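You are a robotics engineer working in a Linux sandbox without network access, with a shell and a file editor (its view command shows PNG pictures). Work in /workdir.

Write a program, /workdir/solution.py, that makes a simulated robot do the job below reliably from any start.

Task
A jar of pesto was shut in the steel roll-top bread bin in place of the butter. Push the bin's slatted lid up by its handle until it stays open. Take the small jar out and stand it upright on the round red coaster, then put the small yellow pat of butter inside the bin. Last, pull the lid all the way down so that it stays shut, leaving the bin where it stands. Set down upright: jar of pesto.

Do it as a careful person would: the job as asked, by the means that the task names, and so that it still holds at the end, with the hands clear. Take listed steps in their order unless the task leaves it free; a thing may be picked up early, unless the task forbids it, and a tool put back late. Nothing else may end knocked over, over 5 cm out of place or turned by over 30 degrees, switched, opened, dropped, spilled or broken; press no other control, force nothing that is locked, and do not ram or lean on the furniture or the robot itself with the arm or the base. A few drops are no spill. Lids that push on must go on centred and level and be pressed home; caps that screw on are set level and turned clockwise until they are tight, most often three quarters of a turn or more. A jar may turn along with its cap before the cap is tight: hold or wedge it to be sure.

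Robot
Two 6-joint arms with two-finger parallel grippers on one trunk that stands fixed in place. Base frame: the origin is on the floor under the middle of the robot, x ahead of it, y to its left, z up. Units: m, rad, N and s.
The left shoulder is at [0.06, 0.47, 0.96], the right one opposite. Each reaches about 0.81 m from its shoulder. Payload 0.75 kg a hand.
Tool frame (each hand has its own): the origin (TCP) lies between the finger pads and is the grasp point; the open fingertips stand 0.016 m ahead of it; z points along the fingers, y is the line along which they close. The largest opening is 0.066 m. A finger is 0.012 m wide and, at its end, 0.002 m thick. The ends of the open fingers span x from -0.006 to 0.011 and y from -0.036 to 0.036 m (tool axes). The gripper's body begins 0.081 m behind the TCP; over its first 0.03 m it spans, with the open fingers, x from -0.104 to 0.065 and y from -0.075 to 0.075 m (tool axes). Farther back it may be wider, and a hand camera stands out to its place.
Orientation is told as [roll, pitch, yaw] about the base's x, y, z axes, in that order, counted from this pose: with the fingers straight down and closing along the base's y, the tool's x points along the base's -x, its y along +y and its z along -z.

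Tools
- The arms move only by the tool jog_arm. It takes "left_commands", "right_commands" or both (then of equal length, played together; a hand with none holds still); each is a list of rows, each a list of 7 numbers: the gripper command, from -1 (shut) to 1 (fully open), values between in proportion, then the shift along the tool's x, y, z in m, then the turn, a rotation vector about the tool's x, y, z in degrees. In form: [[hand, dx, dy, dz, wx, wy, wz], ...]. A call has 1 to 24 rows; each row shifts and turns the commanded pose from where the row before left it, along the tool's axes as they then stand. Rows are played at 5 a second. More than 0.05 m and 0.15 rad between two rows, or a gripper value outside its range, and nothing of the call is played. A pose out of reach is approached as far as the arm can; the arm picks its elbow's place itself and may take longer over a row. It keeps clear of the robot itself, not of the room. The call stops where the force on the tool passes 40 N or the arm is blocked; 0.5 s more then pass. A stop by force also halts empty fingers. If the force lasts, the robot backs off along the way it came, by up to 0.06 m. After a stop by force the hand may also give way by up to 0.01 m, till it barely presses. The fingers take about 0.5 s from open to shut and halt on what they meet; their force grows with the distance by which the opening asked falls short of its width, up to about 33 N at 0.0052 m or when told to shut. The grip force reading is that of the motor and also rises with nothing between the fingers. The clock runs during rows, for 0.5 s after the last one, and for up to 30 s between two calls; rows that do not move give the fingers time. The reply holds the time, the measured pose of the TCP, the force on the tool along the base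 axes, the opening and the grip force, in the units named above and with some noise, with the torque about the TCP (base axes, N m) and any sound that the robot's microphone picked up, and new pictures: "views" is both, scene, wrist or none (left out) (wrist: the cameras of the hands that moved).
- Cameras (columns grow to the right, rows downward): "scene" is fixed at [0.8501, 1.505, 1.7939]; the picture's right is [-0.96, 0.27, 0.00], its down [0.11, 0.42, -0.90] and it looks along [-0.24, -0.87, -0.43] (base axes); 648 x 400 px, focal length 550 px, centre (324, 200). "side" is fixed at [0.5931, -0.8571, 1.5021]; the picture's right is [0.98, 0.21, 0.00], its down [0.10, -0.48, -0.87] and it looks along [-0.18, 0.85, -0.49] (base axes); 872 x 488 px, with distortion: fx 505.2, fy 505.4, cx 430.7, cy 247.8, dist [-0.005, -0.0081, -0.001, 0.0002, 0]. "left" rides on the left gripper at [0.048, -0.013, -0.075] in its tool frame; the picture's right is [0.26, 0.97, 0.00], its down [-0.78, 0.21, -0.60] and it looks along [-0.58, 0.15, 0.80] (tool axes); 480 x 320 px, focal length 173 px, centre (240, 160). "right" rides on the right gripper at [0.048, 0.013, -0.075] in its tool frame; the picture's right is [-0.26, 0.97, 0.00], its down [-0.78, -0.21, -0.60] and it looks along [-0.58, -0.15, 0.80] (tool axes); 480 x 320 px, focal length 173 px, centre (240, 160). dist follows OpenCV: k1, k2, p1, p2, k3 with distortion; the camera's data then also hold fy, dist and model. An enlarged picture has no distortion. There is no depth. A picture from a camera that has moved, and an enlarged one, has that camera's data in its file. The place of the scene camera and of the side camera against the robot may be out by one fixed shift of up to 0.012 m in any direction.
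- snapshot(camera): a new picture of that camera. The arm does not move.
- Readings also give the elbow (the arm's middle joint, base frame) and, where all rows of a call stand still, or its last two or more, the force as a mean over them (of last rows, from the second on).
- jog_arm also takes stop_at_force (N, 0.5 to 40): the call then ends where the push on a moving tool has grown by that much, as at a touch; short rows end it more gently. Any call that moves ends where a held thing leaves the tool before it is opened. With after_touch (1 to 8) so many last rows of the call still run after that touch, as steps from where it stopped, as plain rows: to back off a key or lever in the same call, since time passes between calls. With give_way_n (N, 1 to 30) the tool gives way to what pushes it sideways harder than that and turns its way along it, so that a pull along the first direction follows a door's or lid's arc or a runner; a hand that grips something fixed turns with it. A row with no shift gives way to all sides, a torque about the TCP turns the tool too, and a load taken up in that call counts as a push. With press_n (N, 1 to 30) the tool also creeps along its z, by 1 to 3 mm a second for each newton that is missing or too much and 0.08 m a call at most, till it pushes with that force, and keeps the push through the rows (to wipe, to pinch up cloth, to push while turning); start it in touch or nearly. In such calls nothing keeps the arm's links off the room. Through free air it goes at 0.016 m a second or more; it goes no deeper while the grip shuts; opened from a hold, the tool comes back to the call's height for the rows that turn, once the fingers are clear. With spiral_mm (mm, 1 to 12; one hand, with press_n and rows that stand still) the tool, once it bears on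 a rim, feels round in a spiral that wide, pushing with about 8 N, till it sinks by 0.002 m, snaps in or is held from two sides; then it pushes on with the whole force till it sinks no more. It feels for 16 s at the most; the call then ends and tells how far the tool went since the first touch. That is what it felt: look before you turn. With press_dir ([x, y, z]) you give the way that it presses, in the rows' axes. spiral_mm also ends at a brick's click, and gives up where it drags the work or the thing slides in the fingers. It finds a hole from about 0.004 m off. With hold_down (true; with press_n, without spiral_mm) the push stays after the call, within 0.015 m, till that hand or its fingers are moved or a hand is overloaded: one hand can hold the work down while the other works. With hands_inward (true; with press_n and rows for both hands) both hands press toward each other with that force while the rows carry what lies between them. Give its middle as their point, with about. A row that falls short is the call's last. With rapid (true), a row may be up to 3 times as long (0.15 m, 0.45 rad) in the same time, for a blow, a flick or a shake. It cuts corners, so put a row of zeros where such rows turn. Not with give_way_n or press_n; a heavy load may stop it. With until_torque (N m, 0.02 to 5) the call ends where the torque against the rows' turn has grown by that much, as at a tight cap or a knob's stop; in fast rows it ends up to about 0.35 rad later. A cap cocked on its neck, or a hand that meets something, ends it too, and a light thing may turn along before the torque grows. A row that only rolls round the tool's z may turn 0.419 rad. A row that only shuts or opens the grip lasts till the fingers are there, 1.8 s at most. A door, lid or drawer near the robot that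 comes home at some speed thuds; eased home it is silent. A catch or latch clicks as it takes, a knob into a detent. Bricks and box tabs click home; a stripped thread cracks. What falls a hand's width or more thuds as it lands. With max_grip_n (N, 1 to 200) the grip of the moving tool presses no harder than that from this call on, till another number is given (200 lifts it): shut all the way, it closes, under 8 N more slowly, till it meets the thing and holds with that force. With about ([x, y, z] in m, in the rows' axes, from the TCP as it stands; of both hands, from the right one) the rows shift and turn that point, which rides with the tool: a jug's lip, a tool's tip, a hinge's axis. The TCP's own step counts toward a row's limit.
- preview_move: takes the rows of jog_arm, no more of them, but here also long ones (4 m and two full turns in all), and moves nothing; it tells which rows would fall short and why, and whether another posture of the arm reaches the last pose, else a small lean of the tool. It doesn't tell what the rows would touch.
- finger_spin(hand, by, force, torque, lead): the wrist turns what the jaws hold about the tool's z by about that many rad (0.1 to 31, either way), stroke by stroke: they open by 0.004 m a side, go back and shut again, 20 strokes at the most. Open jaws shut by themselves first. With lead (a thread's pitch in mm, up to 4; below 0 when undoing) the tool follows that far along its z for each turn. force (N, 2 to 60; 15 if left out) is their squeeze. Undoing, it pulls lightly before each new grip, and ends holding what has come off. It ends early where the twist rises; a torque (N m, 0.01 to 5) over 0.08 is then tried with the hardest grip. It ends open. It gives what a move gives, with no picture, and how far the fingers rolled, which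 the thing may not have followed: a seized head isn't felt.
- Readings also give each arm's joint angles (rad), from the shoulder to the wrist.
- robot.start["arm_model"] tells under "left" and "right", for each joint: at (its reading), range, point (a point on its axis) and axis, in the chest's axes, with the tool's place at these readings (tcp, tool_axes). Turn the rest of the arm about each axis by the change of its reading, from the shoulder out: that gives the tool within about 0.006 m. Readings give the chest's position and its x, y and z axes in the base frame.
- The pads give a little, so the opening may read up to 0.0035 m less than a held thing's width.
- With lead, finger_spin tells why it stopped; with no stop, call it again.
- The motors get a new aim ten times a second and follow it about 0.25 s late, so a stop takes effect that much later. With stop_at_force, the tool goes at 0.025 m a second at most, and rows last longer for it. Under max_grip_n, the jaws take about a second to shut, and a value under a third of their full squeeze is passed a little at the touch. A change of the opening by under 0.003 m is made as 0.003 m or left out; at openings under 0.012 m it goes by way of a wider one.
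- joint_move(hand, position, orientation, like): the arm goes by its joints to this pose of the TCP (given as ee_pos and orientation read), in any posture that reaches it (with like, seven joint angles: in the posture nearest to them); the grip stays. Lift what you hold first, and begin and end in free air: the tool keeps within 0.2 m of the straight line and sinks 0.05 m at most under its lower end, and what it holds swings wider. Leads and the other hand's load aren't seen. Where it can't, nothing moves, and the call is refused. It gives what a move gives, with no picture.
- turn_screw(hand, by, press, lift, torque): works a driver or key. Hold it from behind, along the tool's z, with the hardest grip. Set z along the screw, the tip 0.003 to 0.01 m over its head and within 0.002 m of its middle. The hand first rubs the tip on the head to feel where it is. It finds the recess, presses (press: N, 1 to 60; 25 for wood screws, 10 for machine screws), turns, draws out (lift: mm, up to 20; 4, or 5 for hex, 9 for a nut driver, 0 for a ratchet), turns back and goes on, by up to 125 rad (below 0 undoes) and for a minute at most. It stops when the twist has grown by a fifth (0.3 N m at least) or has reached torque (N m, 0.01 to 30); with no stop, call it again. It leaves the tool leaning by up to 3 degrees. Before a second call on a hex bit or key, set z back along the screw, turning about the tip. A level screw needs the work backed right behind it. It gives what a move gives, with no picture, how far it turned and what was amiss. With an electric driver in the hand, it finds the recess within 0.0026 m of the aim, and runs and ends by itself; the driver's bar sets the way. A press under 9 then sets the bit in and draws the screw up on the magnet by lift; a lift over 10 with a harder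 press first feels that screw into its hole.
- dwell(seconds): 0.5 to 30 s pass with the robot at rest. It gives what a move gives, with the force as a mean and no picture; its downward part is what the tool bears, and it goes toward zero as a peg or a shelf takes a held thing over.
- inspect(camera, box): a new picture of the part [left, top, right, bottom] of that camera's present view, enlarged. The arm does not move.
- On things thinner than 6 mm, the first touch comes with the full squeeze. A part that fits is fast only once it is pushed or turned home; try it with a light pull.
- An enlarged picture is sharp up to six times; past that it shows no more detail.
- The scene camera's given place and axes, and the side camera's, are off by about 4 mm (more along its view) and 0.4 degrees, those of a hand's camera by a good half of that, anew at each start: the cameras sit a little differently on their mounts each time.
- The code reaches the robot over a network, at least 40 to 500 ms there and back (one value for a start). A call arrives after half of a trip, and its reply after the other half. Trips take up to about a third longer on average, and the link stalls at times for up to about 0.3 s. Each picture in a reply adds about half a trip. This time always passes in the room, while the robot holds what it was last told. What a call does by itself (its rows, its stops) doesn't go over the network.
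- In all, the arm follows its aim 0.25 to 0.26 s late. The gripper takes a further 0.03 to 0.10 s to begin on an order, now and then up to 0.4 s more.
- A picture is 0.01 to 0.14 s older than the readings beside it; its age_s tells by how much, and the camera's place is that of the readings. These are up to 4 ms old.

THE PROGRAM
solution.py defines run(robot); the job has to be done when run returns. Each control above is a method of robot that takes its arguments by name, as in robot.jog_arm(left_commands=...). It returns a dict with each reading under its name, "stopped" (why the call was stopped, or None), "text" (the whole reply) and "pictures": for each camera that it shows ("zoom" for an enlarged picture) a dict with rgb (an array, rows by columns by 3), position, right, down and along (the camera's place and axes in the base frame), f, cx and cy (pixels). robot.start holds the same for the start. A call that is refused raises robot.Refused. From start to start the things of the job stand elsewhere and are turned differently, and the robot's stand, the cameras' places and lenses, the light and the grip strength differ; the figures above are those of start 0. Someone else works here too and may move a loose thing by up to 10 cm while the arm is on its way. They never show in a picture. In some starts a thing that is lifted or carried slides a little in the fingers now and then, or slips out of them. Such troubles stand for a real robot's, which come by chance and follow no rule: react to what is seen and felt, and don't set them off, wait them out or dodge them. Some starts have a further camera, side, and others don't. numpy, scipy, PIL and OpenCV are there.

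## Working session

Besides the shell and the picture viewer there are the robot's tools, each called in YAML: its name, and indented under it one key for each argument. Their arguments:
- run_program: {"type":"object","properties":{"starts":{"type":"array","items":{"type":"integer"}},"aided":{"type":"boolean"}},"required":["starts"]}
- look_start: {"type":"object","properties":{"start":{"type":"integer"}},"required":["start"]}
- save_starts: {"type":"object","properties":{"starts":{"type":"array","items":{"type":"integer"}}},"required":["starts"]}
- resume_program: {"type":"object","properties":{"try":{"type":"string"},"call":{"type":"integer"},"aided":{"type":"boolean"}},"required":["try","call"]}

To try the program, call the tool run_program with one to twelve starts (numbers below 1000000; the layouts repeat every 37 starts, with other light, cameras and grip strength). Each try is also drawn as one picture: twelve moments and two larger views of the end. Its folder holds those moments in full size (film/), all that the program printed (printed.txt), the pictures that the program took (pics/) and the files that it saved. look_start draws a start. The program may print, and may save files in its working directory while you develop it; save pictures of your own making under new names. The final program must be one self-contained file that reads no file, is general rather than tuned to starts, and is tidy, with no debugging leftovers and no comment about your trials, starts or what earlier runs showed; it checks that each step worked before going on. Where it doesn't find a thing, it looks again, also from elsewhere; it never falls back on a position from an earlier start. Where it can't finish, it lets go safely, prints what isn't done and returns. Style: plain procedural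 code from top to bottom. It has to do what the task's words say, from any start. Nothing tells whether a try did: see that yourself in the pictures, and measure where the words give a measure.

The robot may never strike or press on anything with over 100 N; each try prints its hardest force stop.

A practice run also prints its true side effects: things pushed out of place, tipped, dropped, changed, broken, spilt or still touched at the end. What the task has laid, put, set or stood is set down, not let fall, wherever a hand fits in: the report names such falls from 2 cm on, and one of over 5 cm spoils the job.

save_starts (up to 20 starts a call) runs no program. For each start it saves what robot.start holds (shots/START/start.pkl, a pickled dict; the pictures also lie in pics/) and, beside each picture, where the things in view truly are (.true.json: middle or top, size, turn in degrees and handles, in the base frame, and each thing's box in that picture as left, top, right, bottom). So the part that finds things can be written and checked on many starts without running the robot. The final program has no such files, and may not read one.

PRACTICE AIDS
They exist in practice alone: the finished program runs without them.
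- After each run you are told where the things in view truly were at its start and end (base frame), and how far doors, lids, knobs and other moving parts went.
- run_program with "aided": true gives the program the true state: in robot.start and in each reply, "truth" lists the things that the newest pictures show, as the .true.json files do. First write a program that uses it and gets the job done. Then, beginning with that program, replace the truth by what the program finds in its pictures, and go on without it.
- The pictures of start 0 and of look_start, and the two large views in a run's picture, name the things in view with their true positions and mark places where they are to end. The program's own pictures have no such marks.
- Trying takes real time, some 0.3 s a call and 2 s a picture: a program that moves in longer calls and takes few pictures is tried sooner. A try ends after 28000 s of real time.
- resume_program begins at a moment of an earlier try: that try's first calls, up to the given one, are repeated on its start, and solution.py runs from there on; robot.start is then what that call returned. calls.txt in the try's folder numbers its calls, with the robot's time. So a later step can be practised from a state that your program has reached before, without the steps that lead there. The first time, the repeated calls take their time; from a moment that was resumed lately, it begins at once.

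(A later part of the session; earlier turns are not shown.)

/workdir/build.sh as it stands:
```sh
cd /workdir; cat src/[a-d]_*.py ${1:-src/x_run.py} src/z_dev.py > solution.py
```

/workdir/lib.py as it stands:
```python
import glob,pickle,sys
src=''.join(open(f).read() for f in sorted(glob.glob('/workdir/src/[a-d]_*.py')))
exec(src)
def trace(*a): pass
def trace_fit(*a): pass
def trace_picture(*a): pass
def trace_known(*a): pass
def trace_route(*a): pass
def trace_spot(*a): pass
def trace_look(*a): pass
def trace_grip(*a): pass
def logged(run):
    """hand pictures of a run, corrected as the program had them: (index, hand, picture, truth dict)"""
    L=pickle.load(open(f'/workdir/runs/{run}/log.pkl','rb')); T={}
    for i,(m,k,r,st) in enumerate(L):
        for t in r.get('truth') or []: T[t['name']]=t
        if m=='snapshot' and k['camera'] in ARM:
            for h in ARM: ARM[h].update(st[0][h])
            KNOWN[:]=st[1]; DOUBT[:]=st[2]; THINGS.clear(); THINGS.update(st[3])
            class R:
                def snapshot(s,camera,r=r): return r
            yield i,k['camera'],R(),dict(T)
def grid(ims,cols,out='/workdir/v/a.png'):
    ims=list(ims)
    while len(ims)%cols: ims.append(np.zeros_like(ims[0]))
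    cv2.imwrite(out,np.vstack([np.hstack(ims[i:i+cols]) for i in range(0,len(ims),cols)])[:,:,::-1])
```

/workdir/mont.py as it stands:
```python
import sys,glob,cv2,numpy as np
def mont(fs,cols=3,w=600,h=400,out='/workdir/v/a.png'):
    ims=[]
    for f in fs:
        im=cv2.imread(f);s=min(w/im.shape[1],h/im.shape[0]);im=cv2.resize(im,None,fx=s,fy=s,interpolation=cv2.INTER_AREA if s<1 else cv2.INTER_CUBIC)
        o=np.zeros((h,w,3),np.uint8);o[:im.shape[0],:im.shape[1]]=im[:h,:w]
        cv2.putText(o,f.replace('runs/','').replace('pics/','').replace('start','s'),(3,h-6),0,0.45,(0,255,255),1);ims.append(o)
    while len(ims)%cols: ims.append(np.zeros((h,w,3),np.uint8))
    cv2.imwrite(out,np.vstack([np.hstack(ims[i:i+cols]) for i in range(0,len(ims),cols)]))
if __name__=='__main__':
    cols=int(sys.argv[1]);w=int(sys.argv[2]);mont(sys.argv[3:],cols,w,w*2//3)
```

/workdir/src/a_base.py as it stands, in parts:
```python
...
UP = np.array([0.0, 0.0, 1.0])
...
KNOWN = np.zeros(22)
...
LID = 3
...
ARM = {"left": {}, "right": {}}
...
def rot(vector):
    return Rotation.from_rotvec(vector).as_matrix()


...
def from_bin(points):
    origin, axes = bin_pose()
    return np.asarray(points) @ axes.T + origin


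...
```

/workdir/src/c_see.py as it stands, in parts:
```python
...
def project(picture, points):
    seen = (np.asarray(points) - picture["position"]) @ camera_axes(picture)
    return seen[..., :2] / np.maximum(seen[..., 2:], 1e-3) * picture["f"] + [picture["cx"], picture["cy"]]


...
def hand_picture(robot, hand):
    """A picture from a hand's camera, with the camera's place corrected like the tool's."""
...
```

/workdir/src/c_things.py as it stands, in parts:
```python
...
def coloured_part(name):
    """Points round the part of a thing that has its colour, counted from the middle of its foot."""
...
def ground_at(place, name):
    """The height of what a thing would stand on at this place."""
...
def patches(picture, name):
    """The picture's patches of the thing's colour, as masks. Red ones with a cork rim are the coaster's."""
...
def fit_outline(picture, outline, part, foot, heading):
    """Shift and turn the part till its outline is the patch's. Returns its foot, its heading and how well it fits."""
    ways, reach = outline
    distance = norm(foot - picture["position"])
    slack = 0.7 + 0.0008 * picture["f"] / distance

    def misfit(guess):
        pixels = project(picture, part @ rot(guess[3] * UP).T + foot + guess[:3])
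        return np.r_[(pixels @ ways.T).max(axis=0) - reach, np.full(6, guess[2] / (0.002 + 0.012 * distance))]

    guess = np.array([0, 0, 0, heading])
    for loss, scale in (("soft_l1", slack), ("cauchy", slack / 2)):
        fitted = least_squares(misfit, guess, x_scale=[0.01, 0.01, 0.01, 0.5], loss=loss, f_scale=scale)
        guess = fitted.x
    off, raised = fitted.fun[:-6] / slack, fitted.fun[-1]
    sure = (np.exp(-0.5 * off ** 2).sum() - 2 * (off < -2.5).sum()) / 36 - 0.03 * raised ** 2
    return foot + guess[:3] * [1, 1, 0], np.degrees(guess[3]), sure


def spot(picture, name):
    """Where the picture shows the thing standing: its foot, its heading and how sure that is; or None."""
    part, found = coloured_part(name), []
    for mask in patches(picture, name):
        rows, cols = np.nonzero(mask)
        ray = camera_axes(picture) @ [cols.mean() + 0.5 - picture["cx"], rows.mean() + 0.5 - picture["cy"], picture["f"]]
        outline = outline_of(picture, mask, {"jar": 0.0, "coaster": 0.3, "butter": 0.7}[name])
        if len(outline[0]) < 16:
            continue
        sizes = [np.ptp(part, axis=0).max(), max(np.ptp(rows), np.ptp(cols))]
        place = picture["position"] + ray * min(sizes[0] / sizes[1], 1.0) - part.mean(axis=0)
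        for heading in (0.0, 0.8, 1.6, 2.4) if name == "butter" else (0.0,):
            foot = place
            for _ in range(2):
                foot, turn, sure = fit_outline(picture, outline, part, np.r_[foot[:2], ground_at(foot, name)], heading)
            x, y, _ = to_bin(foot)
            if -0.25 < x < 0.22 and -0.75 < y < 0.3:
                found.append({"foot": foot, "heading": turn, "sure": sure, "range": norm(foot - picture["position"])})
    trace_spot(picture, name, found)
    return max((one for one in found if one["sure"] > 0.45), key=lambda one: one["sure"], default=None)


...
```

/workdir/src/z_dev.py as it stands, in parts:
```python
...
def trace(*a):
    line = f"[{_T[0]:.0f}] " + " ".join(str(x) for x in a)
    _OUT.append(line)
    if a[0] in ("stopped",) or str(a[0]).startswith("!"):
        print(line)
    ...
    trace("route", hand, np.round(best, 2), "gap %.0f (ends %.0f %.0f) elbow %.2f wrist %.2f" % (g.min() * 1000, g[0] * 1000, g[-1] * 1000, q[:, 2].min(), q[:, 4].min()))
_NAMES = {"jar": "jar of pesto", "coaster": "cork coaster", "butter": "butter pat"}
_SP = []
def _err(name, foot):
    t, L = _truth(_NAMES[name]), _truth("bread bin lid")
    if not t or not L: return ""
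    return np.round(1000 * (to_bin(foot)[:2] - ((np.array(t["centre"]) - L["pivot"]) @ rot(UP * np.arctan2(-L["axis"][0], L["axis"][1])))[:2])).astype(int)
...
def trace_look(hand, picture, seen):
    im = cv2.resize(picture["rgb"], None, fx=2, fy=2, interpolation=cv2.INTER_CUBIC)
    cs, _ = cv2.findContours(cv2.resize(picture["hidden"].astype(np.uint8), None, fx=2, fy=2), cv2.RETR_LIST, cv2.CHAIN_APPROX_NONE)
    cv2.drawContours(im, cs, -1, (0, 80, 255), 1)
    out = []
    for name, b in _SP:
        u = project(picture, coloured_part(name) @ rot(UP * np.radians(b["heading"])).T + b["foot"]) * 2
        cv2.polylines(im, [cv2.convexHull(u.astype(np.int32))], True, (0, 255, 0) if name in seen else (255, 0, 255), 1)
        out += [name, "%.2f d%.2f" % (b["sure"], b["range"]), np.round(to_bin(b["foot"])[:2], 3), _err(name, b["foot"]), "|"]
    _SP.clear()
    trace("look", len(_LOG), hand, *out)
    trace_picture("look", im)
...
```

```bash
cd /workdir && grep -v "^\[[0-9]*\] move" runs/011_start13/trace.txt | cut -c1-200; python3 mont.py 3 640 $(ls runs/011_start13/dbg*look.jpg | head -12)
```

```text
[0] fingers left [ 2.3 -1.8 -3.1] 66 66
[0] fingers right [-0.9 -2.   2.8] 66 66
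[0] bin [0.548 0.02  0.08 ] 2
[0] route right [ 0.   -0.05 -0.02 -0.   -0.04 -0.02] gap 125 (ends 254 125) elbow 1.24 wrist 1.22
[9] sight right fit 0.42 matched 240 of 419, 1.2 sigma
[9]    known [0.5493 0.0225] [4.1 0. ] [ 0.3 -0.2 -0.2  2.  -0.6 -0.5] [-0.9 -2.   2.7] ([0.55, 0.018], 4.6, -0.0)
[9] route right [ 0.03 -0.03 -0.02 -0.01 -0.09  0.  ] gap 130 (ends 130 255) elbow 1.25 wrist 1.22
[15] route left [-0.01  0.11  0.01  0.   -0.05  0.01] gap 118 (ends 254 118) elbow 1.34 wrist 1.21
[20] sight left fit 0.41 matched 226 of 419, 0.9 sigma
[20]    known [0.5496 0.0214] [4. 0.] [-0.4 -0.1  0.   0.1  1.   0.9] [ 2.3 -1.8 -3.1] ([0.55, 0.018], 4.6, -0.0)
[27] sight left fit 0.28 matched 70 of 248, 1.0 sigma
[27]    known [0.5505 0.0202] [4.1 0. ] [-0.4 -0.   0.2  0.   0.6  1.1] [ 2.1 -1.9 -3.2] ([0.55, 0.018], 4.6, -0.0)
[47] !lid 102.2 0.0058 ([0.551, 0.017], 4.6, 101.9)
[54] route left [-0.06  0.03 -0.02 -0.03  0.02  0.03] gap 26 (ends 26 58) elbow 1.00 wrist 0.94
[58] sight left fit 0.31 matched 158 of 411, 1.2 sigma
[58]    known [0.5493 0.0197] [  4.4 102. ] [-0.4  0.   0.2  0.   0.7  1.2] [ 2.1 -1.8 -3.2] ([0.551, 0.017], 4.6, 101.7)
[58] route left [-0.01  0.1  -0.01 -0.01  0.1   0.01] gap 53 (ends 59 230) elbow 1.33 wrist 1.22
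[65] route right [-0.01 -0.09  0.   -0.03 -0.09  0.  ] gap 64 (ends 255 64) elbow 1.24 wrist 1.22
[70] sight right fit 0.34 matched 164 of 411, 1.8 sigma
[70]    known [0.5488 0.0193] [  4.5 101.9] [ 0.1 -0.3 -0.   2.2 -0.6 -0.4] [-0.9 -2.1  2.8] ([0.551, 0.017], 4.6, 101.7)
[75] look 28 right jar 0.66 d0.39 [-0.055 -0.08 ] [-7 -9] | butter 0.93 d0.41 [ 0.068 -0.368] [7 0] | coaster 0.99 d0.30 [-0.081 -0.262] [1 0] |
[78] look 30 right jar 0.87 d0.26 [-0.052 -0.07 ] [-5  1] | butter 0.39 d0.37 [ 0.06  -0.366] [-1  2] | coaster 0.44 d0.23 [-0.082 -0.259] [0 3] |
[78] clear 0.17846217450389118 0.11518228415943049
[78] !leg jar right 0.1 [14. 38.] [55. 38.] [-0.081 -0.262]
[78] route right [-0.03  0.02  0.01 -0.05  0.02  0.04] gap 18 (ends 22 18) elbow 1.57 wrist 0.65
[84] look 32 right jar 0.41 d0.18 [-0.028 -0.137] [16  1] |
[84] !no pick
[84] route right [-0.03 -0.02  0.03 -0.02 -0.    0.02] gap 17 (ends 17 22) elbow 1.57 wrist 0.64
[89] look 34 right jar 0.91 d0.24 [-0.051 -0.136] [-7  1] |
[89] clear 0.17846217450389118 0.11518228415943049
[89] !leg jar left 1.8 [-40.  26.] [-26.  26.] [-0.087 -0.08 ]
[89] route right [-0.04 -0.07  0.02 -0.03 -0.1   0.03] gap 22 (ends 22 254) elbow 1.58 wrist 0.66
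[99] route left [-0.04  0.03 -0.05 -0.02 -0.12 -0.03] gap 22 (ends 231 22) elbow 1.20 wrist 0.34
[107] look 38 left jar 0.87 d0.16 [-0.042 -0.138] [2 0] |
[113] grip before left jar opening 0.066 tcp-foot [ 2.9 -1.9 42.5]
[116] grip gripped left jar opening 0.0478 tcp-foot [ 4.2 -1.5 42.6]
[119] route left [-0.02  0.02  0.02 -0.04  0.02  0.04] gap 8 (ends 8 26) elbow 0.69 wrist 0.42
[126] grip down left jar opening 0.0478 tcp-foot [ 4.2 -2.4 42.7]
[131] route left [-0.05  0.03  0.04 -0.04  0.01  0.03] gap 20 (ends 20 23) elbow 1.39 wrist 0.60
[136] look 49 left jar 0.74 d0.25 [-0.095 -0.071] [-7 10] | coaster 0.38 d0.41 [-0.079 -0.266] [ 3 -4] |
[136] clear 0.17846217450389118 0.11518228415943049
[136] !leg jar right 0.1 [19. 38.] [55. 38.] [-0.081 -0.262]
[136] route left [-0.05  0.05 -0.   -0.02  0.1   0.02] gap 22 (ends 22 230) elbow 1.39 wrist 0.80
[144] route right [-0.01 -0.03 -0.   -0.04 -0.04  0.01] gap 18 (ends 255 18) elbow 1.57 wrist 0.65
[150] look 52 right jar 0.93 d0.16 [-0.087 -0.078] [1 2] | butter 0.94 d0.42 [ 0.079 -0.379] [ 18 -11] | coaster 0.44 d0.24 [-0.076 -0.262] [6 1] |
[155] grip before right jar opening 0.066 tcp-foot [ 2.9  0.2 40.5]
[158] grip gripped right jar opening 0.0487 tcp-foot [ 3.9  1.2 40.9]
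[160] route right [-0.03  0.01  0.04 -0.02  0.03  0.04] gap 20 (ends 20 39) elbow 1.60 wrist 0.56
[164] look 58 right coaster 0.64 d0.21 [-0.079 -0.26 ] [3 3] |
[164] route right [-0.01 -0.02  0.1  -0.04  0.01  0.1 ] gap 31 (ends 39 31) elbow 1.97 wrist 0.46
[174] grip down right jar opening 0.0485 tcp-foot [ 3.7  4.1 39.5]
[179] route right [-0.01 -0.01  0.02 -0.01  0.    0.02] gap 16 (ends 16 88) elbow 1.99 wrist 0.65
[183] look 64 right jar 0.88 d0.25 [-0.082 -0.265] [-4  1] | butter 0.64 d0.36 [ 0.062 -0.367] [1 1] | coaster 0.66 d0.25 [-0.083 -0.261] [-1  1] |
[183] look 65 right jar 0.89 d0.25 [-0.08  -0.264] [-3  1] | butter 0.55 d0.36 [ 0.062 -0.367] [1 1] | coaster 0.66 d0.25 [-0.083 -0.261] [0 2] |
[187] look 67 right butter 0.90 d0.26 [ 0.07  -0.362] [9 6] |
[187] !leg butter right 0.2 [57. 52.] [33. 53.] [-0.066 -0.049]
[193] look 70 right butter 0.90 d0.16 [ 0.068 -0.353] [ 7 15] |
[198] grip before right butter opening 0.0557 tcp-foot [-2.7 -5.5 19.7]
[203] grip gripped right butter opening 0.0235 tcp-foot [-1.  -2.6 19.5]
[204] route right [-0.09 -0.03  0.09 -0.12 -0.04  0.07] gap 23 (ends 24 26) elbow 1.17 wrist 0.63
[216] grip down right butter opening 0.0235 tcp-foot [-3.  -0.2 19.5]
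[225] look 83 right butter 0.89 d0.25 [-0.072 -0.053] [0 2] | coaster 0.38 d0.24 [-0.082 -0.259] [0 3] |
[229] look 85 right jar 0.91 d0.25 [-0.081 -0.265] [-3  1] | butter 0.88 d0.37 [-0.071 -0.052] [1 3] | coaster 0.66 d0.25 [-0.083 -0.261] [0 1] |
[229] look 86 right jar 0.89 d0.25 [-0.081 -0.265] [-4  1] | butter 0.90 d0.37 [-0.072 -0.053] [1 2] | coaster 0.66 d0.25 [-0.083 -0.261] [0 1] |
[229] route right [ 0.01 -0.   -0.01 -0.02 -0.03  0.02] gap 91 (ends 91 254) elbow 1.58 wrist 0.82
[235] route left [-0.01  0.09  0.   -0.02  0.02  0.01] gap 58 (ends 228 58) elbow 1.33 wrist 1.21
[240] sight left fit 0.30 matched 157 of 411, 0.7 sigma
[240]    known [0.5486 0.0195] [  4.6 101.7] [-0.4  0.   0.2  0.1  0.7  1.2] [ 2.  -1.8 -3.2] ([0.551, 0.017], 4.6, 101.5)
[243] route left [-0.03  0.01  0.   -0.04  0.03  0.01] gap 30 (ends 58 30) elbow 1.02 wrist 0.94
[266] !lid -1.1 0.005 ([0.55, 0.018], 4.0, -0.0)
[278] sight left fit 0.41 matched 235 of 419, 1.1 sigma
[278]    known [0.5497 0.02  ] [ 4.2 -0.2] [-0.4  0.   0.2  0.1  0.7  1.2] [ 2.1 -1.8 -3.2] ([0.551, 0.018], 4.6, -0.0)
[278] route left [-0.05  0.14  0.01 -0.01  0.11  0.01] gap 119 (ends 119 254) elbow 1.33 wrist 1.22
[285] route right [ 0.04 -0.01 -0.08  0.05 -0.03 -0.06] gap 168 (ends 255 255) elbow 1.58 wrist 1.63
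[288] !end
```

View /workdir/v/a.png

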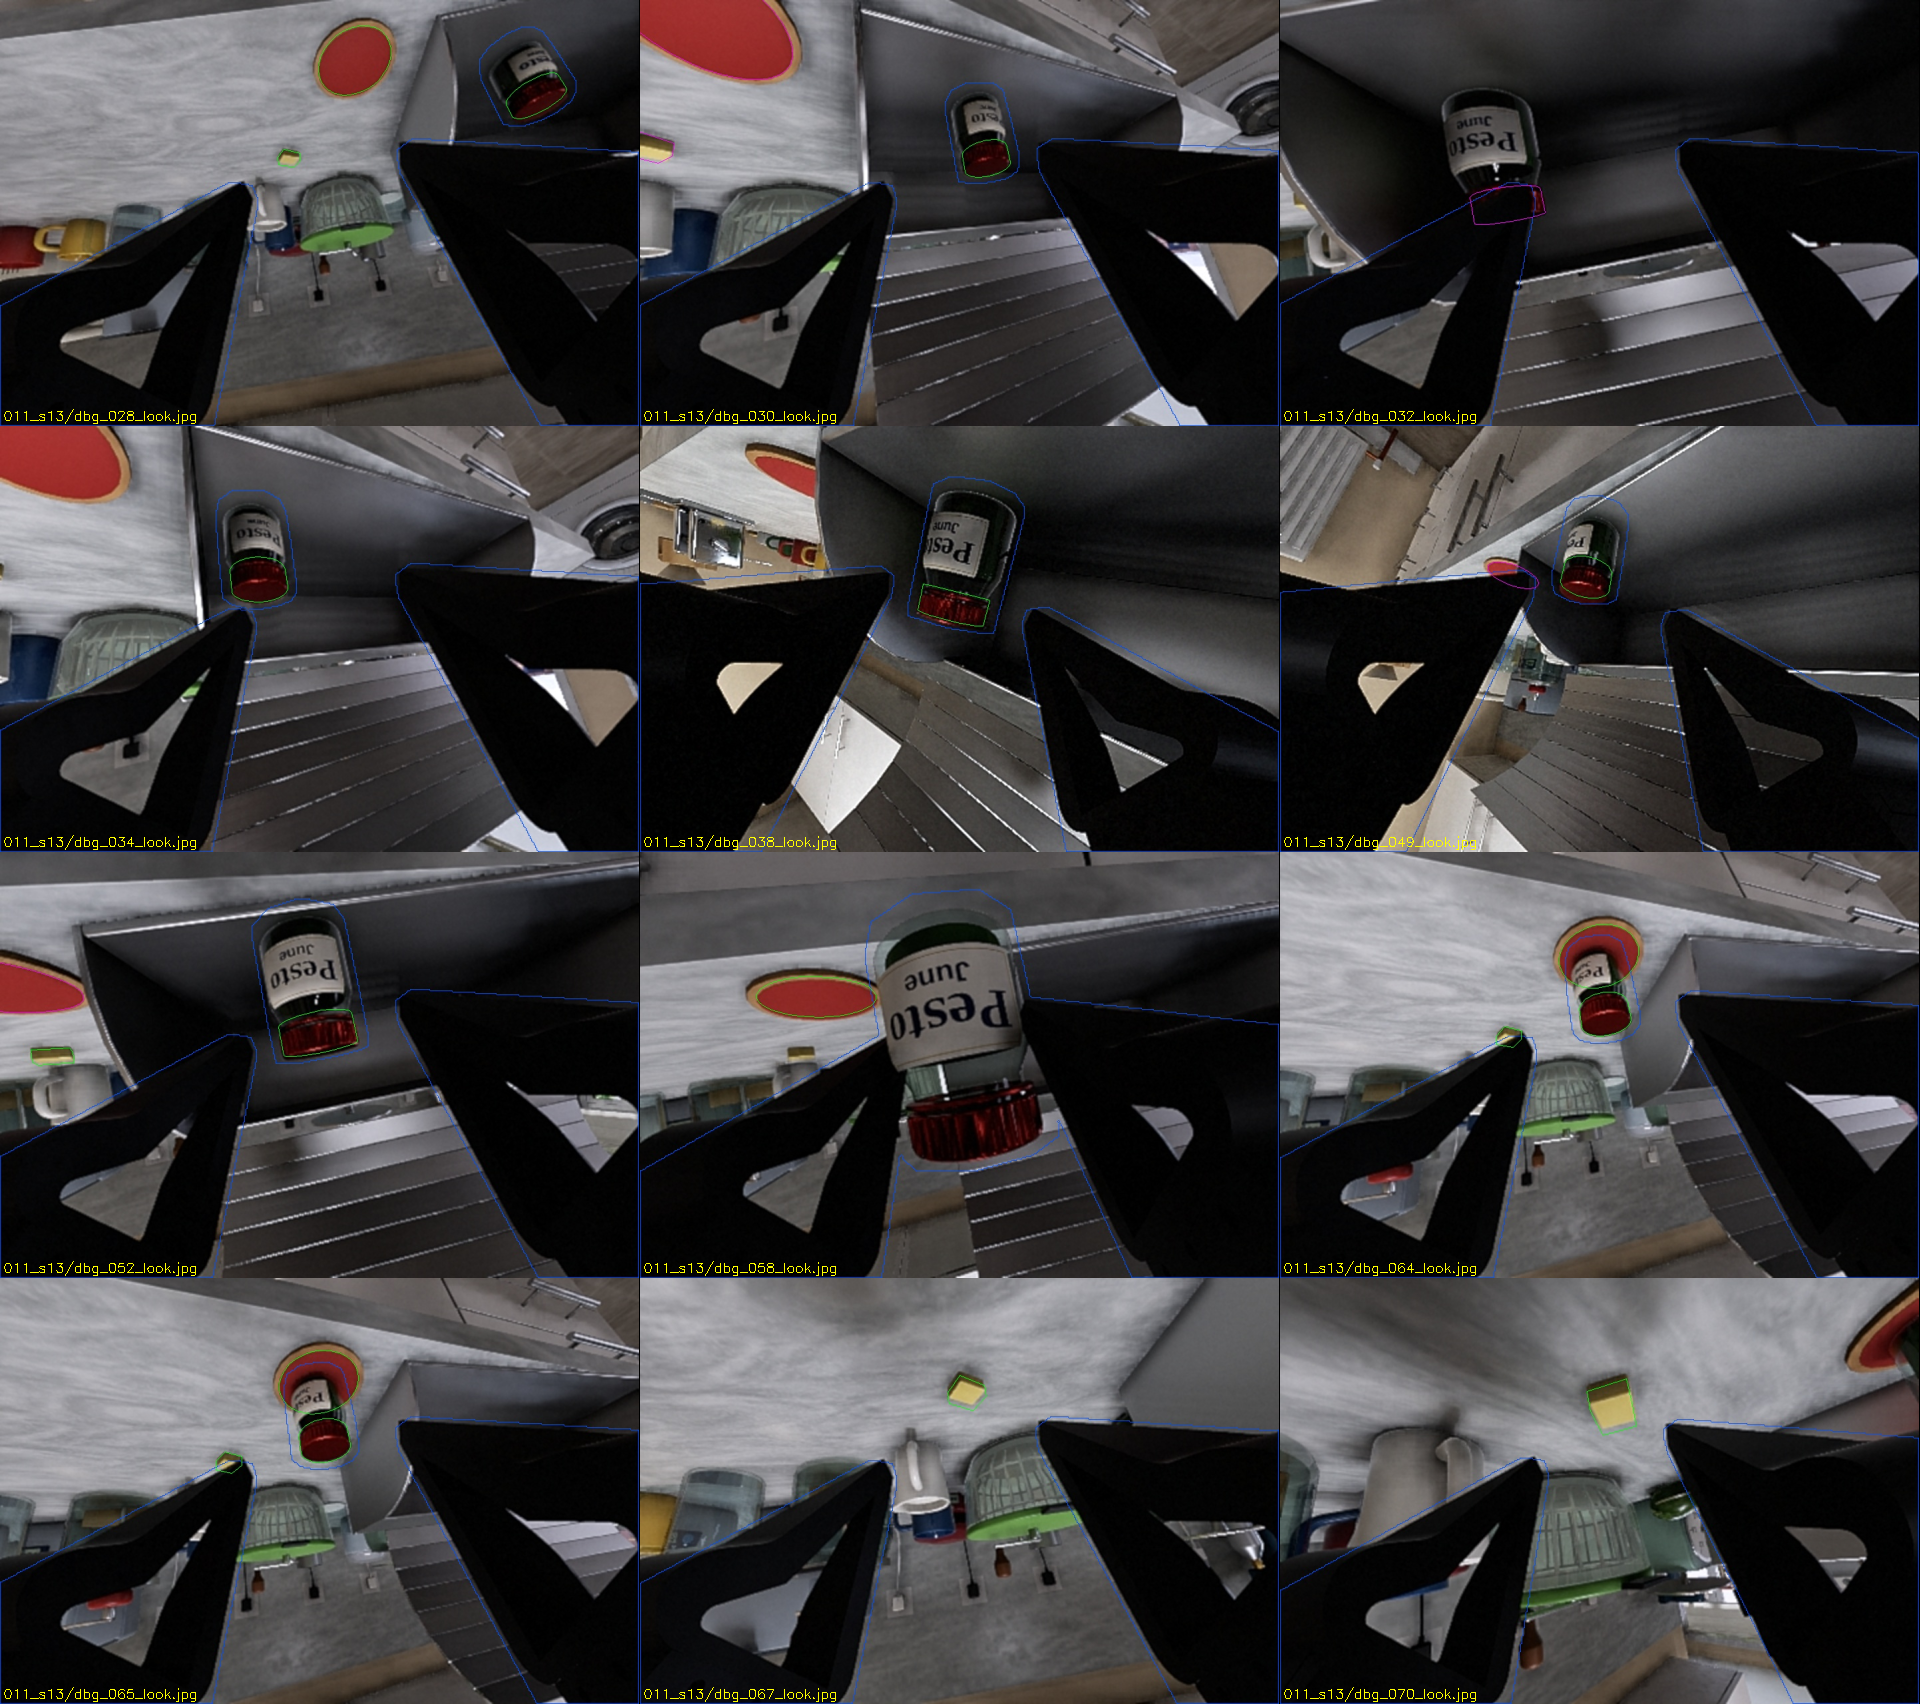

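View /workdir/runs/011_start13/film.png

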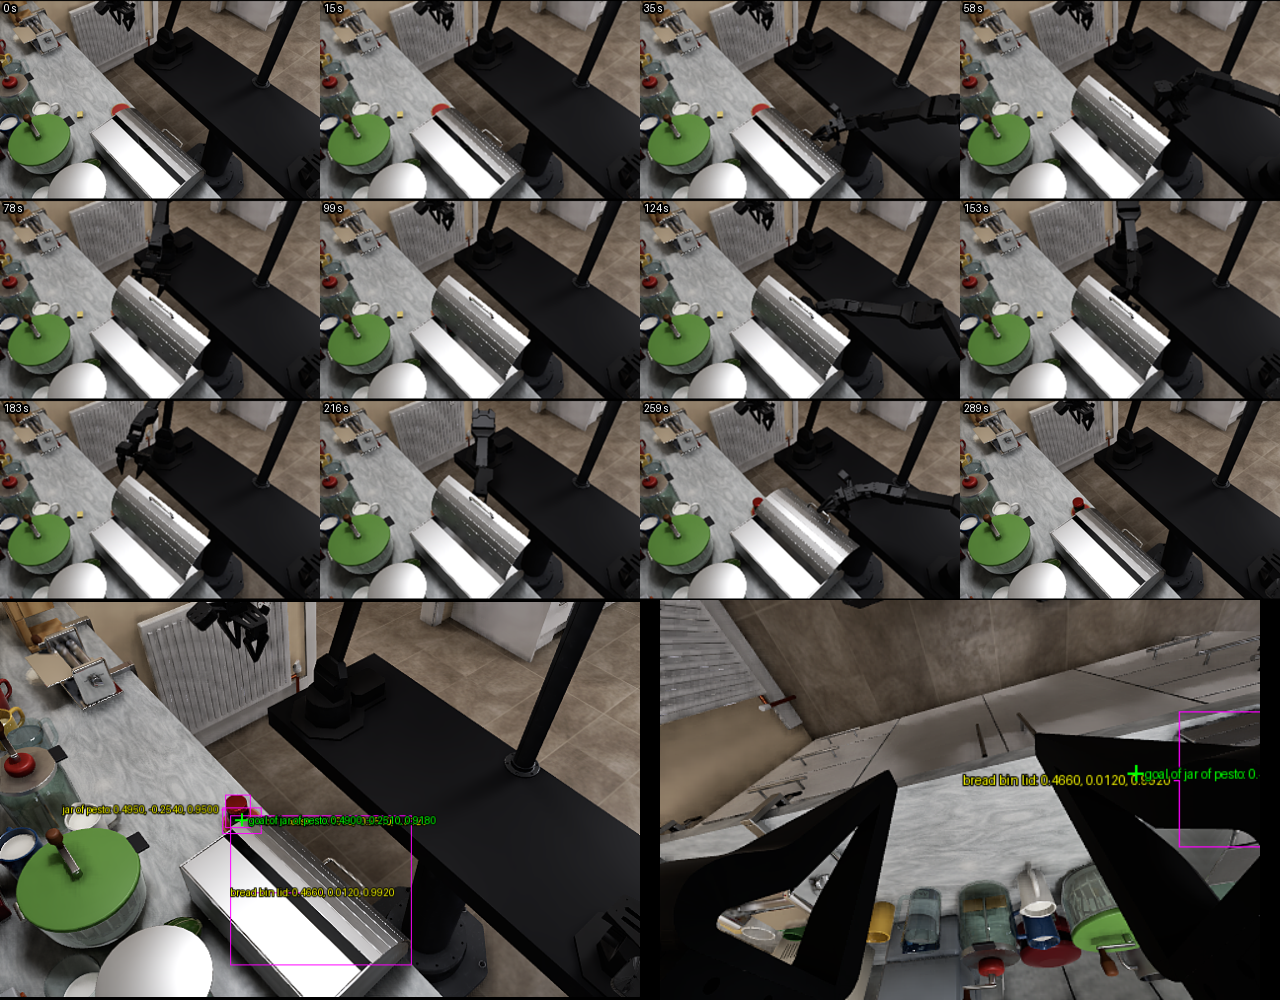

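```bash
cd /workdir && grep "look\|grip" runs/011_start4/trace.txt | cut -c1-200; cat > c14.py <<'E'
from lib import *
NAMES={'jar':'jar of pesto','coaster':'cork coaster','butter':'butter pat'}
n=sys.argv[1]; ims=[]
for run in sys.argv[2:]:
    for i,hand,R,T in logged(run):
        if KNOWN[LID]<1 or len(ARM[hand]['load']): continue
        p=hand_picture(R,hand); L=T['bread bin lid']; t=T.get(NAMES[n]); b=spot(p,n)
        if not b or b['range']>.27: continue
        if not ims: print(t)
        u=project(p,coloured_part(n).mean(0)+b['foot']); c0,r0=u.astype(int); h=32
        mm=np.zeros((320,480),bool)
        for m in patches(p,n): mm|=m
        big=np.pad(p['rgb'],((h,h),(h,h),(0,0)))[r0:r0+2*h,c0:c0+2*h]; mm=np.pad(mm,h)[r0:r0+2*h,c0:c0+2*h]
        k=6; im=cv2.resize((255*(big/255.)**.7).astype(np.uint8),None,fx=k,fy=k,interpolation=cv2.INTER_NEAREST)
        cs,_=cv2.findContours(cv2.resize(mm.astype(np.uint8),None,fx=k,fy=k,interpolation=cv2.INTER_NEAREST),cv2.RETR_LIST,cv2.CHAIN_APPROX_NONE)
        cv2.drawContours(im,cs,-1,(0,255,0),1)
        yaw=np.arctan2(-L['axis'][0],L['axis'][1]); loc=((np.array(t['centre'])-L['pivot'])@rot(UP*yaw)); foot=from_bin([loc[0],loc[1],0]); foot[2]=ground_at(foot,n)
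        u=(project(p,coloured_part(n)@rot(UP*np.radians(t.get('yaw',0) if n=='butter' else 0)).T+foot)-[c0-h,r0-h])*k
        cv2.polylines(im,[cv2.convexHull(u.astype(np.int32))],True,(255,0,255),1)
        cv2.putText(im,f'{run} {i} {np.round((b["foot"]-foot)[:2]*1000)}',(2,12),0,.45,(255,0,0))
        ims.append(im)
grid(ims[:12],4)
E
python3 c14.py butter 011_start13 011_start4
```

```text
[70] look 29 right jar 0.74 d0.40 [-0.059 -0.085] [-11 -15] | butter 0.90 d0.35 [-0.011 -0.337] [6 0] | coaster 0.99 d0.43 [ 0.081 -0.255] [-1 -1] |
[73] look 31 right jar 0.82 d0.27 [-0.051 -0.073] [-4 -3] | coaster 0.98 d0.35 [ 0.082 -0.255] [-1  0] |
[78] look 33 right jar 0.89 d0.17 [-0.044 -0.069] [3 0] |
[82] grip before right jar opening 0.0661 tcp-foot [ 3.5 -0.3 40.4]
[85] grip gripped right jar opening 0.0486 tcp-foot [ 4.5  1.2 40.3]
[94] look 39 right coaster 0.57 d0.22 [ 0.084 -0.254] [2 1] |
[98] grip down right jar opening 0.0486 tcp-foot [ 3.9  2.7 40.1]
[106] look 45 right jar 0.90 d0.25 [ 0.079 -0.258] [-3 -1] | coaster 0.64 d0.26 [ 0.082 -0.255] [-1  0] |
[106] look 46 right jar 0.89 d0.25 [ 0.081 -0.257] [-1 -1] | coaster 0.65 d0.26 [ 0.082 -0.255] [-1  0] |
[109] look 48 right jar 0.87 d0.34 [ 0.082 -0.257] [-1 -1] | butter 0.88 d0.25 [-0.009 -0.335] [7 1] |
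[113] look 51 right jar 0.94 d0.27 [ 0.095 -0.25 ] [13  7] | butter 0.92 d0.16 [-0.01  -0.335] [6 2] |
[117] grip before right butter opening 0.0555 tcp-foot [-3.9 -2.1 19.2]
[121] grip gripped right butter opening 0.0296 tcp-foot [-2.4 -0.9 19.5]
[131] grip down right butter opening 0.0293 tcp-foot [-2.4  1.5 19.4]
[138] look 62 right butter 0.92 d0.25 [-0.067 -0.061] [-2 -2] | coaster 0.95 d0.35 [ 0.081 -0.255] [-2  1] |
[143] look 64 right jar 0.88 d0.26 [ 0.079 -0.258] [-3  0] | coaster 0.56 d0.26 [ 0.082 -0.255] [0 1] |
[143] look 65 right jar 0.92 d0.26 [ 0.08  -0.258] [-3  0] | coaster 0.60 d0.26 [ 0.082 -0.255] [0 1] |
{'name': 'butter pat', 'centre': [0.641, -0.345, 0.917], 'size': [0.03, 0.024, 0.014], 'yaw': 59.0, 'tilt': 0, 'foot_top_z': [0.91, 0.924]}
```

View /workdir/v/a.png

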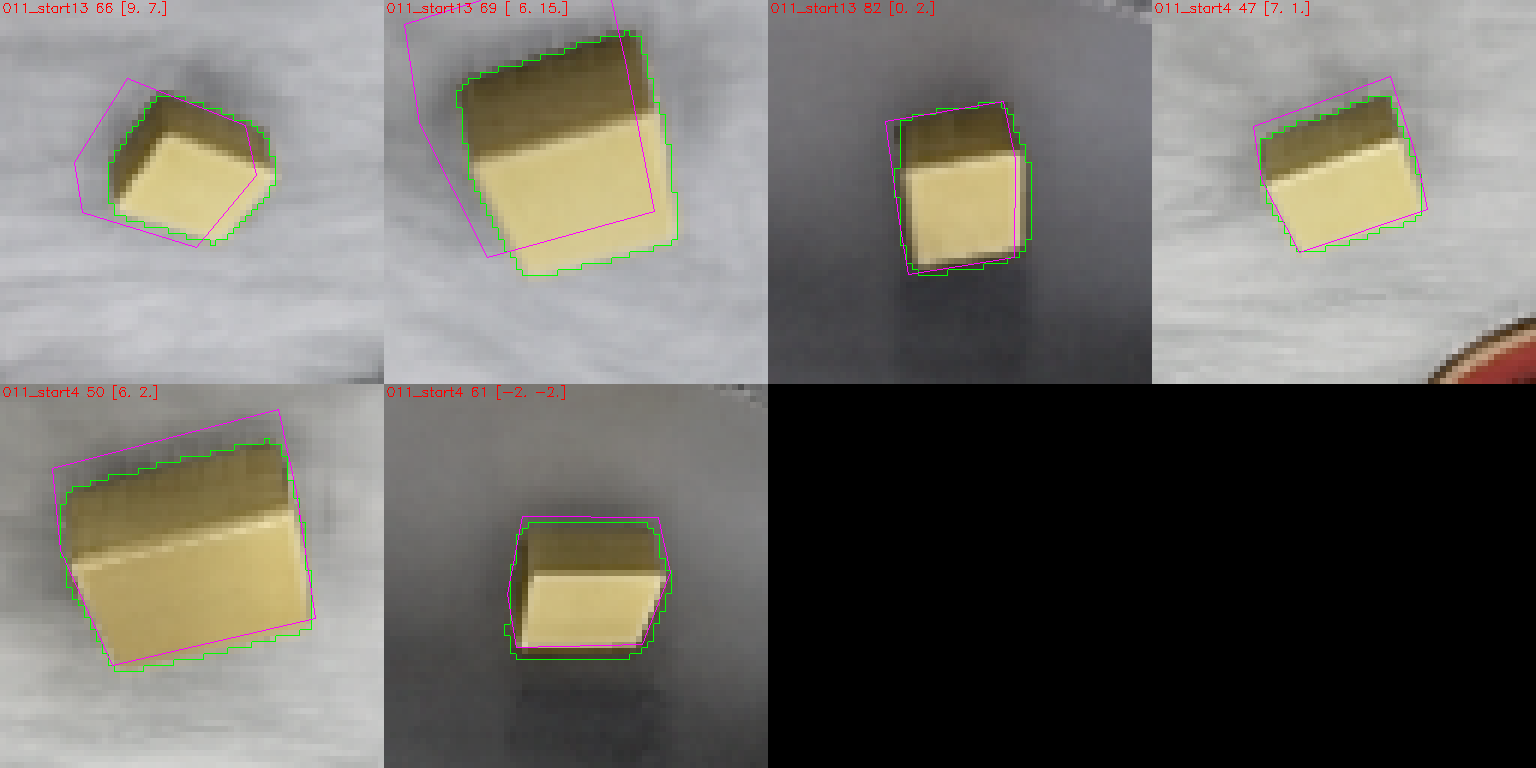

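```bash
cd /workdir && python3 - <<'E'
p='src/c_things.py'; s=open(p).read()
s=s.replace("return foot + guess[:3] * [1, 1, 0], np.degrees(guess[3]), sure","return foot + guess[:3], np.degrees(guess[3]), sure")
s=s.replace('''found.append({"foot": foot, "heading": turn''','''found.append({"foot": np.r_[foot[:2], ground_at(foot, name)], "dz": foot[2] - ground_at(foot, name), "heading": turn''')
open(p,'w').write(s)
p='src/z_dev.py'; s=open(p).read()
s=s.replace('''"%.2f d%.2f" % (b["sure"], b["range"])''','''"%.2f d%.2f z%.0f" % (b["sure"], b["range"], 1000 * b["dz"])''')
s=s.replace('''if a[0] in ("stopped",) or str(a[0]).startswith("!"):''','''if a[0] in ("stopped", "!lost", "!no pick", "!sound"):''')
open(p,'w').write(s)
E
sh build.sh
```

```text
(no output)
```

run_program:
  starts: [1,3,17,36,29,32]
  aided: true

```text
start 1: the program ran to its end; ended at 312 s after 122 calls; force stops 0; side effects: none; picture: runs/012_start1/film.png
truly, at the start (base frame, m): bread bin lid middle [0.523, 0.2, 0.992], turned to -0.0 degrees (shut 0.0, open 105.0); jar of pesto middle [0.56, 0.13, 0.951], turned -90.0 degrees; cork coaster middle [0.536, -0.072, 0.912], turned -37.0 degrees; butter pat middle [0.654, -0.32, 0.917], turned -58.0 degrees; pasta roller gap dial middle [0.602, -0.661, 0.985], turned to 0.0 degrees (shut 0.0, open 120.0)
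truly, at the end (base frame, m): bread bin lid middle [0.528, 0.199, 0.992], turned to -0.0 degrees (shut 0.0, open 105.0); jar of pesto middle [0.523, -0.072, 0.95], turned -103.0 degrees; cork coaster middle [0.536, -0.072, 0.912], turned -37.0 degrees; butter pat middle [0.55, 0.14, 0.923], turned -21.0 degrees; pasta roller gap dial middle [0.602, -0.661, 0.985], turned to 0.0 degrees (shut 0.0, open 120.0)
truly, parts that move: bread bin lid turns from 0 (shut) to 105 (open) degrees: -0 at the start, -0 to 102.8 on the way, -0 at the end; pasta roller gap dial turns from 0 (shut) to 120 (open) degrees: 0 at the start, 0 to 0 on the way, 0 at the end; baking top drawer slides from 0 (shut) to 377 (open) mm: 0 at the start, 0 to 0 on the way, 0 at the end; spring scale pan slides from -2 (shut) to 22 (open) mm: -0 at the start, -0 to -0 on the way, -0 at the end; nut cracker ram slides from 0 (shut) to 35 (open) mm: -0 at the start, -0 to -0 on the way, -0 at the end; baking second drawer slides from 0 (shut) to 377 (open) mm: 0 at the start, 0 to 0 on the way, 0 at the end; nut cracker lever turns from 0 (shut) to 80 (open) degrees: -0 at the start, -0 to -0 on the way, -0 at the end; salad spinner crank turns from 0 (shut) to 360 (open) degrees: -0 at the start, -0 to -0 on the way, -0 at the end
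[159] !no pick
[292] !sound heard: thud
Done: the jar stands on the coaster, the butter is in the bin and the lid is shut.

start 3: the program ran to its end; ended at 305 s after 117 calls; force stops 0; side effects: none; picture: runs/012_start3/film.png
truly, at the start (base frame, m): bread bin lid middle [0.523, 0.2, 0.992], turned to -0.0 degrees (shut 0.0, open 105.0); jar of pesto middle [0.56, 0.13, 0.951], turned -90.0 degrees; cork coaster middle [0.529, -0.125, 0.912], turned 36.0 degrees; butter pat middle [0.679, -0.253, 0.917], turned -17.0 degrees; pasta roller gap dial middle [0.602, -0.661, 0.985], turned to 0.0 degrees (shut 0.0, open 120.0)
truly, at the end (base frame, m): bread bin lid middle [0.526, 0.197, 0.992], turned to -0.0 degrees (shut 0.0, open 105.0); jar of pesto middle [0.531, -0.121, 0.95], turned -45.0 degrees; cork coaster middle [0.529, -0.125, 0.912], turned 36.0 degrees; butter pat middle [0.546, 0.13, 0.923], turned 70.0 degrees; pasta roller gap dial middle [0.602, -0.661, 0.985], turned to 0.0 degrees (shut 0.0, open 120.0)
truly, parts that move: bread bin lid turns from 0 (shut) to 105 (open) degrees: -0 at the start, -0 to 103 on the way, -0 at the end; pasta roller gap dial turns from 0 (shut) to 120 (open) degrees: 0 at the start, 0 to 0 on the way, 0 at the end; baking top drawer slides from 0 (shut) to 377 (open) mm: 0 at the start, 0 to 0 on the way, 0 at the end; spring scale pan slides from -2 (shut) to 22 (open) mm: -0 at the start, -0 to -0 on the way, -0 at the end; nut cracker ram slides from 0 (shut) to 35 (open) mm: -0 at the start, -0 to -0 on the way, -0 at the end; baking second drawer slides from 0 (shut) to 377 (open) mm: 0 at the start, 0 to 0 on the way, 0 at the end; nut cracker lever turns from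 0 (shut) to 80 (open) degrees: -0 at the start, -0 to -0 on the way, -0 at the end; salad spinner crank turns from 0 (shut) to 360 (open) degrees: -0 at the start, -0 to -0 on the way, -0 at the end
[102] stopped left stopped in row 7 (left hand): the held thing left the tool; the commanded pose is now the measured one
[102] !lost
Done: the jar stands on the coaster, the butter is in the bin and the lid is shut.

start 17: the program ran to its end; ended at 404 s after 168 calls; force stops 0; side effects: none; picture: runs/012_start17/film.png
truly, at the start (base frame, m): bread bin lid middle [0.473, 0.2, 0.992], turned to -0.0 degrees (shut 0.0, open 105.0); jar of pesto middle [0.51, 0.13, 0.951], turned -90.0 degrees; cork coaster middle [0.532, -0.148, 0.912], turned -167.0 degrees; butter pat middle [0.628, -0.174, 0.917], turned -154.0 degrees; pasta roller gap dial middle [0.552, -0.661, 0.985], turned to 0.0 degrees (shut 0.0, open 120.0); pasta roller back roller middle [0.568, -0.77, 0.998], turned to 0.0 degrees (shut 0.0, open 360.0); bread bin middle [0.556, 0.2, 0.973], turned -90.0 degrees; pasta roller crank middle [0.551, -0.801, 0.998], turned to 0.0 degrees (shut 0.0, open 360.0)
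truly, at the end (base frame, m): bread bin lid middle [0.48, 0.197, 0.992], turned to -0.0 degrees (shut 0.0, open 105.0); jar of pesto middle [0.533, -0.15, 0.95], turned -2.0 degrees; cork coaster middle [0.532, -0.148, 0.912], turned -167.0 degrees; butter pat middle [0.504, 0.145, 0.923], turned -103.0 degrees; pasta roller gap dial middle [0.552, -0.661, 0.985], turned to 0.0 degrees (shut 0.0, open 120.0); pasta roller back roller middle [0.568, -0.77, 0.998], turned to 0.0 degrees (shut 0.0, open 360.0); pasta roller crank middle [0.551, -0.801, 0.998], turned to 0.0 degrees (shut 0.0, open 360.0)
truly, parts that move: bread bin lid turns from 0 (shut) to 105 (open) degrees: -0 at the start, -0 to 103.4 on the way, -0 at the end; pasta roller gap dial turns from 0 (shut) to 120 (open) degrees: 0 at the start, 0 to 0 on the way, 0 at the end; pasta roller back roller turns from 0 (shut) to 360 (open) degrees: 0 at the start, 0 to 0 on the way, 0 at the end; pasta roller crank turns from 0 (shut) to 360 (open) degrees: 0 at the start, 0 to 0 on the way, 0 at the end; spring scale needle turns from 0 (shut) to 320 (open) degrees: -0 at the start, -0 to -0 on the way, -0 at the end; baking top drawer slides from 0 (shut) to 377 (open) mm: 0 at the start, 0 to 0 on the way, 0 at the end; spring scale pan slides from -2 (shut) to 22 (open) mm: -0 at the start, -0 to -0 on the way, -0 at the end; nut cracker ram slides from 0 (shut) to 35 (open) mm: -0 at the start, -0 to -0 on the way, -0 at the end
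[94] !no pick
[110] !no pick
[153] !no pick
Done: the jar stands on the coaster, the butter is in the bin and the lid is shut.

start 36: the program ran to its end; ended at 270 s after 118 calls; force stops 0; side effects: none; picture: runs/012_start36/film.png
truly, at the start (base frame, m): bread bin lid middle [0.523, 0.1, 0.992], turned to -0.0 degrees (shut 0.0, open 105.0); jar of pesto middle [0.56, 0.03, 0.951], turned -90.0 degrees; cork coaster middle [0.561, -0.231, 0.912], turned 142.0 degrees; butter pat middle [0.665, -0.222, 0.917], turned -172.0 degrees
truly, at the end (base frame, m): bread bin lid middle [0.528, 0.098, 0.992], turned to -0.0 degrees (shut 0.0, open 105.0); jar of pesto middle [0.56, -0.235, 0.95], turned -53.0 degrees; cork coaster middle [0.561, -0.231, 0.912], turned 142.0 degrees; butter pat middle [0.546, 0.042, 0.923], turned -150.0 degrees
truly, parts that move: bread bin lid turns from 0 (shut) to 105 (open) degrees: -0 at the start, -0 to 103.2 on the way, -0 at the end; nut cracker lever turns from 0 (shut) to 80 (open) degrees: -0 at the start, -0 to -0 on the way, -0 at the end; baking top drawer slides from 0 (shut) to 377 (open) mm: 0 at the start, 0 to 0 on the way, 0 at the end; spring scale pan slides from -2 (shut) to 22 (open) mm: -0 at the start, -0 to -0 on the way, -0 at the end; nut cracker ram slides from 0 (shut) to 35 (open) mm: -0 at the start, -0 to -0 on the way, -0 at the end; baking second drawer slides from 0 (shut) to 377 (open) mm: 0 at the start, 0 to 0 on the way, 0 at the end; salad spinner lid turns from 0 (shut) to 100 (open) degrees: -0 at the start, -0 to -0 on the way, -0 at the end; salad spinner basket turns from 0 (shut) to 360 (open) degrees: 0 at the start, 0 to 0 on the way, 0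 at the end
Done: the jar stands on the coaster, the butter is in the bin and the lid is shut.

start 29: the program ran to its end; ended at 344 s after 151 calls; force stops 0; side effects: none; picture: runs/012_start29/film.png
truly, at the start (base frame, m): bread bin lid middle [0.473, 0.25, 0.992], turned to -0.0 degrees (shut 0.0, open 105.0); cork coaster middle [0.485, -0.051, 0.912], turned 24.0 degrees; butter pat middle [0.467, -0.142, 0.917], turned 74.0 degrees; pasta roller gap dial middle [0.552, -0.611, 0.985], turned to 0.0 degrees (shut 0.0, open 120.0); pasta roller back roller middle [0.568, -0.72, 0.998], turned to 0.0 degrees (shut 0.0, open 360.0); pasta roller crank middle [0.551, -0.751, 0.998], turned to 0.0 degrees (shut 0.0, open 360.0); bread bin middle [0.556, 0.25, 0.973], turned -90.0 degrees
truly, at the end (base frame, m): bread bin lid middle [0.474, 0.248, 0.992], turned to -0.0 degrees (shut 0.0, open 105.0); jar of pesto middle [0.481, -0.05, 0.95], turned -106.0 degrees; cork coaster middle [0.485, -0.051, 0.912], turned 24.0 degrees; butter pat middle [0.501, 0.18, 0.923], turned 75.0 degrees; pasta roller gap dial middle [0.552, -0.611, 0.985], turned to 0.0 degrees (shut 0.0, open 120.0); pasta roller back roller middle [0.568, -0.72, 0.998], turned to 0.0 degrees (shut 0.0, open 360.0); pasta roller crank middle [0.551, -0.751, 0.998], turned to 0.0 degrees (shut 0.0, open 360.0); bread bin middle [0.556, 0.248, 0.973], turned -89.0 degrees
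truly, parts that move: bread bin lid turns from 0 (shut) to 105 (open) degrees: -0 at the start, -0 to 103 on the way, -0 at the end; pasta roller gap dial turns from 0 (shut) to 120 (open) degrees: 0 at the start, 0 to 0 on the way, 0 at the end; pasta roller back roller turns from 0 (shut) to 360 (open) degrees: 0 at the start, 0 to 0 on the way, 0 at the end; pasta roller crank turns from 0 (shut) to 360 (open) degrees: 0 at the start, 0 to 0 on the way, 0 at the end; spring scale needle turns from 0 (shut) to 320 (open) degrees: -0 at the start, -0 to -0 on the way, -0 at the end; baking top drawer slides from 0 (shut) to 377 (open) mm: 0 at the start, 0 to 0 on the way, 0 at the end; spring scale pan slides from -2 (shut) to 22 (open) mm: -0 at the start, -0 to -0 on the way, -0 at the end; nut cracker ram slides from 0 (shut) to 35 (open) mm: -0 at the start, -0 to -0 on the way, -0 at the end
[144] !no pick
[174] !no pick
[204] !no pick
[325] stopped left stopped in row 12 (left hand): the held thing left the tool; the commanded pose is now the measured one
Done: the jar stands on the coaster, the butter is in the bin and the lid is shut.

start 32: the program ran to its end; ended at 469 s after 188 calls; force stops 0; side effects: none; picture: runs/012_start32/film.png
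truly, at the start (base frame, m): bread bin lid middle [0.473, 0.25, 0.992], turned to -0.0 degrees (shut 0.0, open 105.0); jar of pesto middle [0.51, 0.18, 0.951], turned -90.0 degrees; cork coaster middle [0.499, 0.0, 0.912], turned -95.0 degrees; butter pat middle [0.571, -0.293, 0.917], turned -37.0 degrees; pasta roller gap dial middle [0.552, -0.611, 0.985], turned to 0.0 degrees (shut 0.0, open 120.0); pasta roller back roller middle [0.568, -0.72, 0.998], turned to 0.0 degrees (shut 0.0, open 360.0); pasta roller crank middle [0.551, -0.751, 0.998], turned to 0.0 degrees (shut 0.0, open 360.0); bread bin middle [0.556, 0.25, 0.973], turned -90.0 degrees
truly, at the end (base frame, m): bread bin lid middle [0.477, 0.249, 0.992], turned to -0.0 degrees (shut 0.0, open 105.0); jar of pesto middle [0.502, -0.002, 0.95], turned -90.0 degrees; cork coaster middle [0.499, 0.0, 0.912], turned -95.0 degrees; butter pat middle [0.502, 0.178, 0.923], turned -10.0 degrees; pasta roller gap dial middle [0.552, -0.611, 0.985], turned to 0.0 degrees (shut 0.0, open 120.0); pasta roller back roller middle [0.568, -0.72, 0.998], turned to 0.0 degrees (shut 0.0, open 360.0); pasta roller crank middle [0.551, -0.751, 0.998], turned to 0.0 degrees (shut 0.0, open 360.0); bread bin middle [0.56, 0.249, 0.973], turned -90.0 degrees
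truly, parts that move: bread bin lid turns from 0 (shut) to 105 (open) degrees: -0 at the start, -0 to 102 on the way, -0 at the end; pasta roller gap dial turns from 0 (shut) to 120 (open) degrees: 0 at the start, 0 to 0 on the way, 0 at the end; pasta roller back roller turns from 0 (shut) to 360 (open) degrees: 0 at the start, 0 to 0 on the way, 0 at the end; pasta roller crank turns from 0 (shut) to 360 (open) degrees: 0 at the start, 0 to 0 on the way, 0 at the end; spring scale needle turns from 0 (shut) to 320 (open) degrees: -0 at the start, -0 to -0 on the way, -0 at the end; baking top drawer slides from 0 (shut) to 377 (open) mm: 0 at the start, 0 to 0 on the way, 0 at the end; spring scale pan slides from -2 (shut) to 22 (open) mm: -0 at the start, -0 to -0 on the way, -0 at the end; nut cracker ram slides from 0 (shut) to 35 (open) mm: -0 at the start, -0 to -0 on the way, -0 at the end
Done: the jar stands on the coaster, the butter is in the bin and the lid is shut.
```

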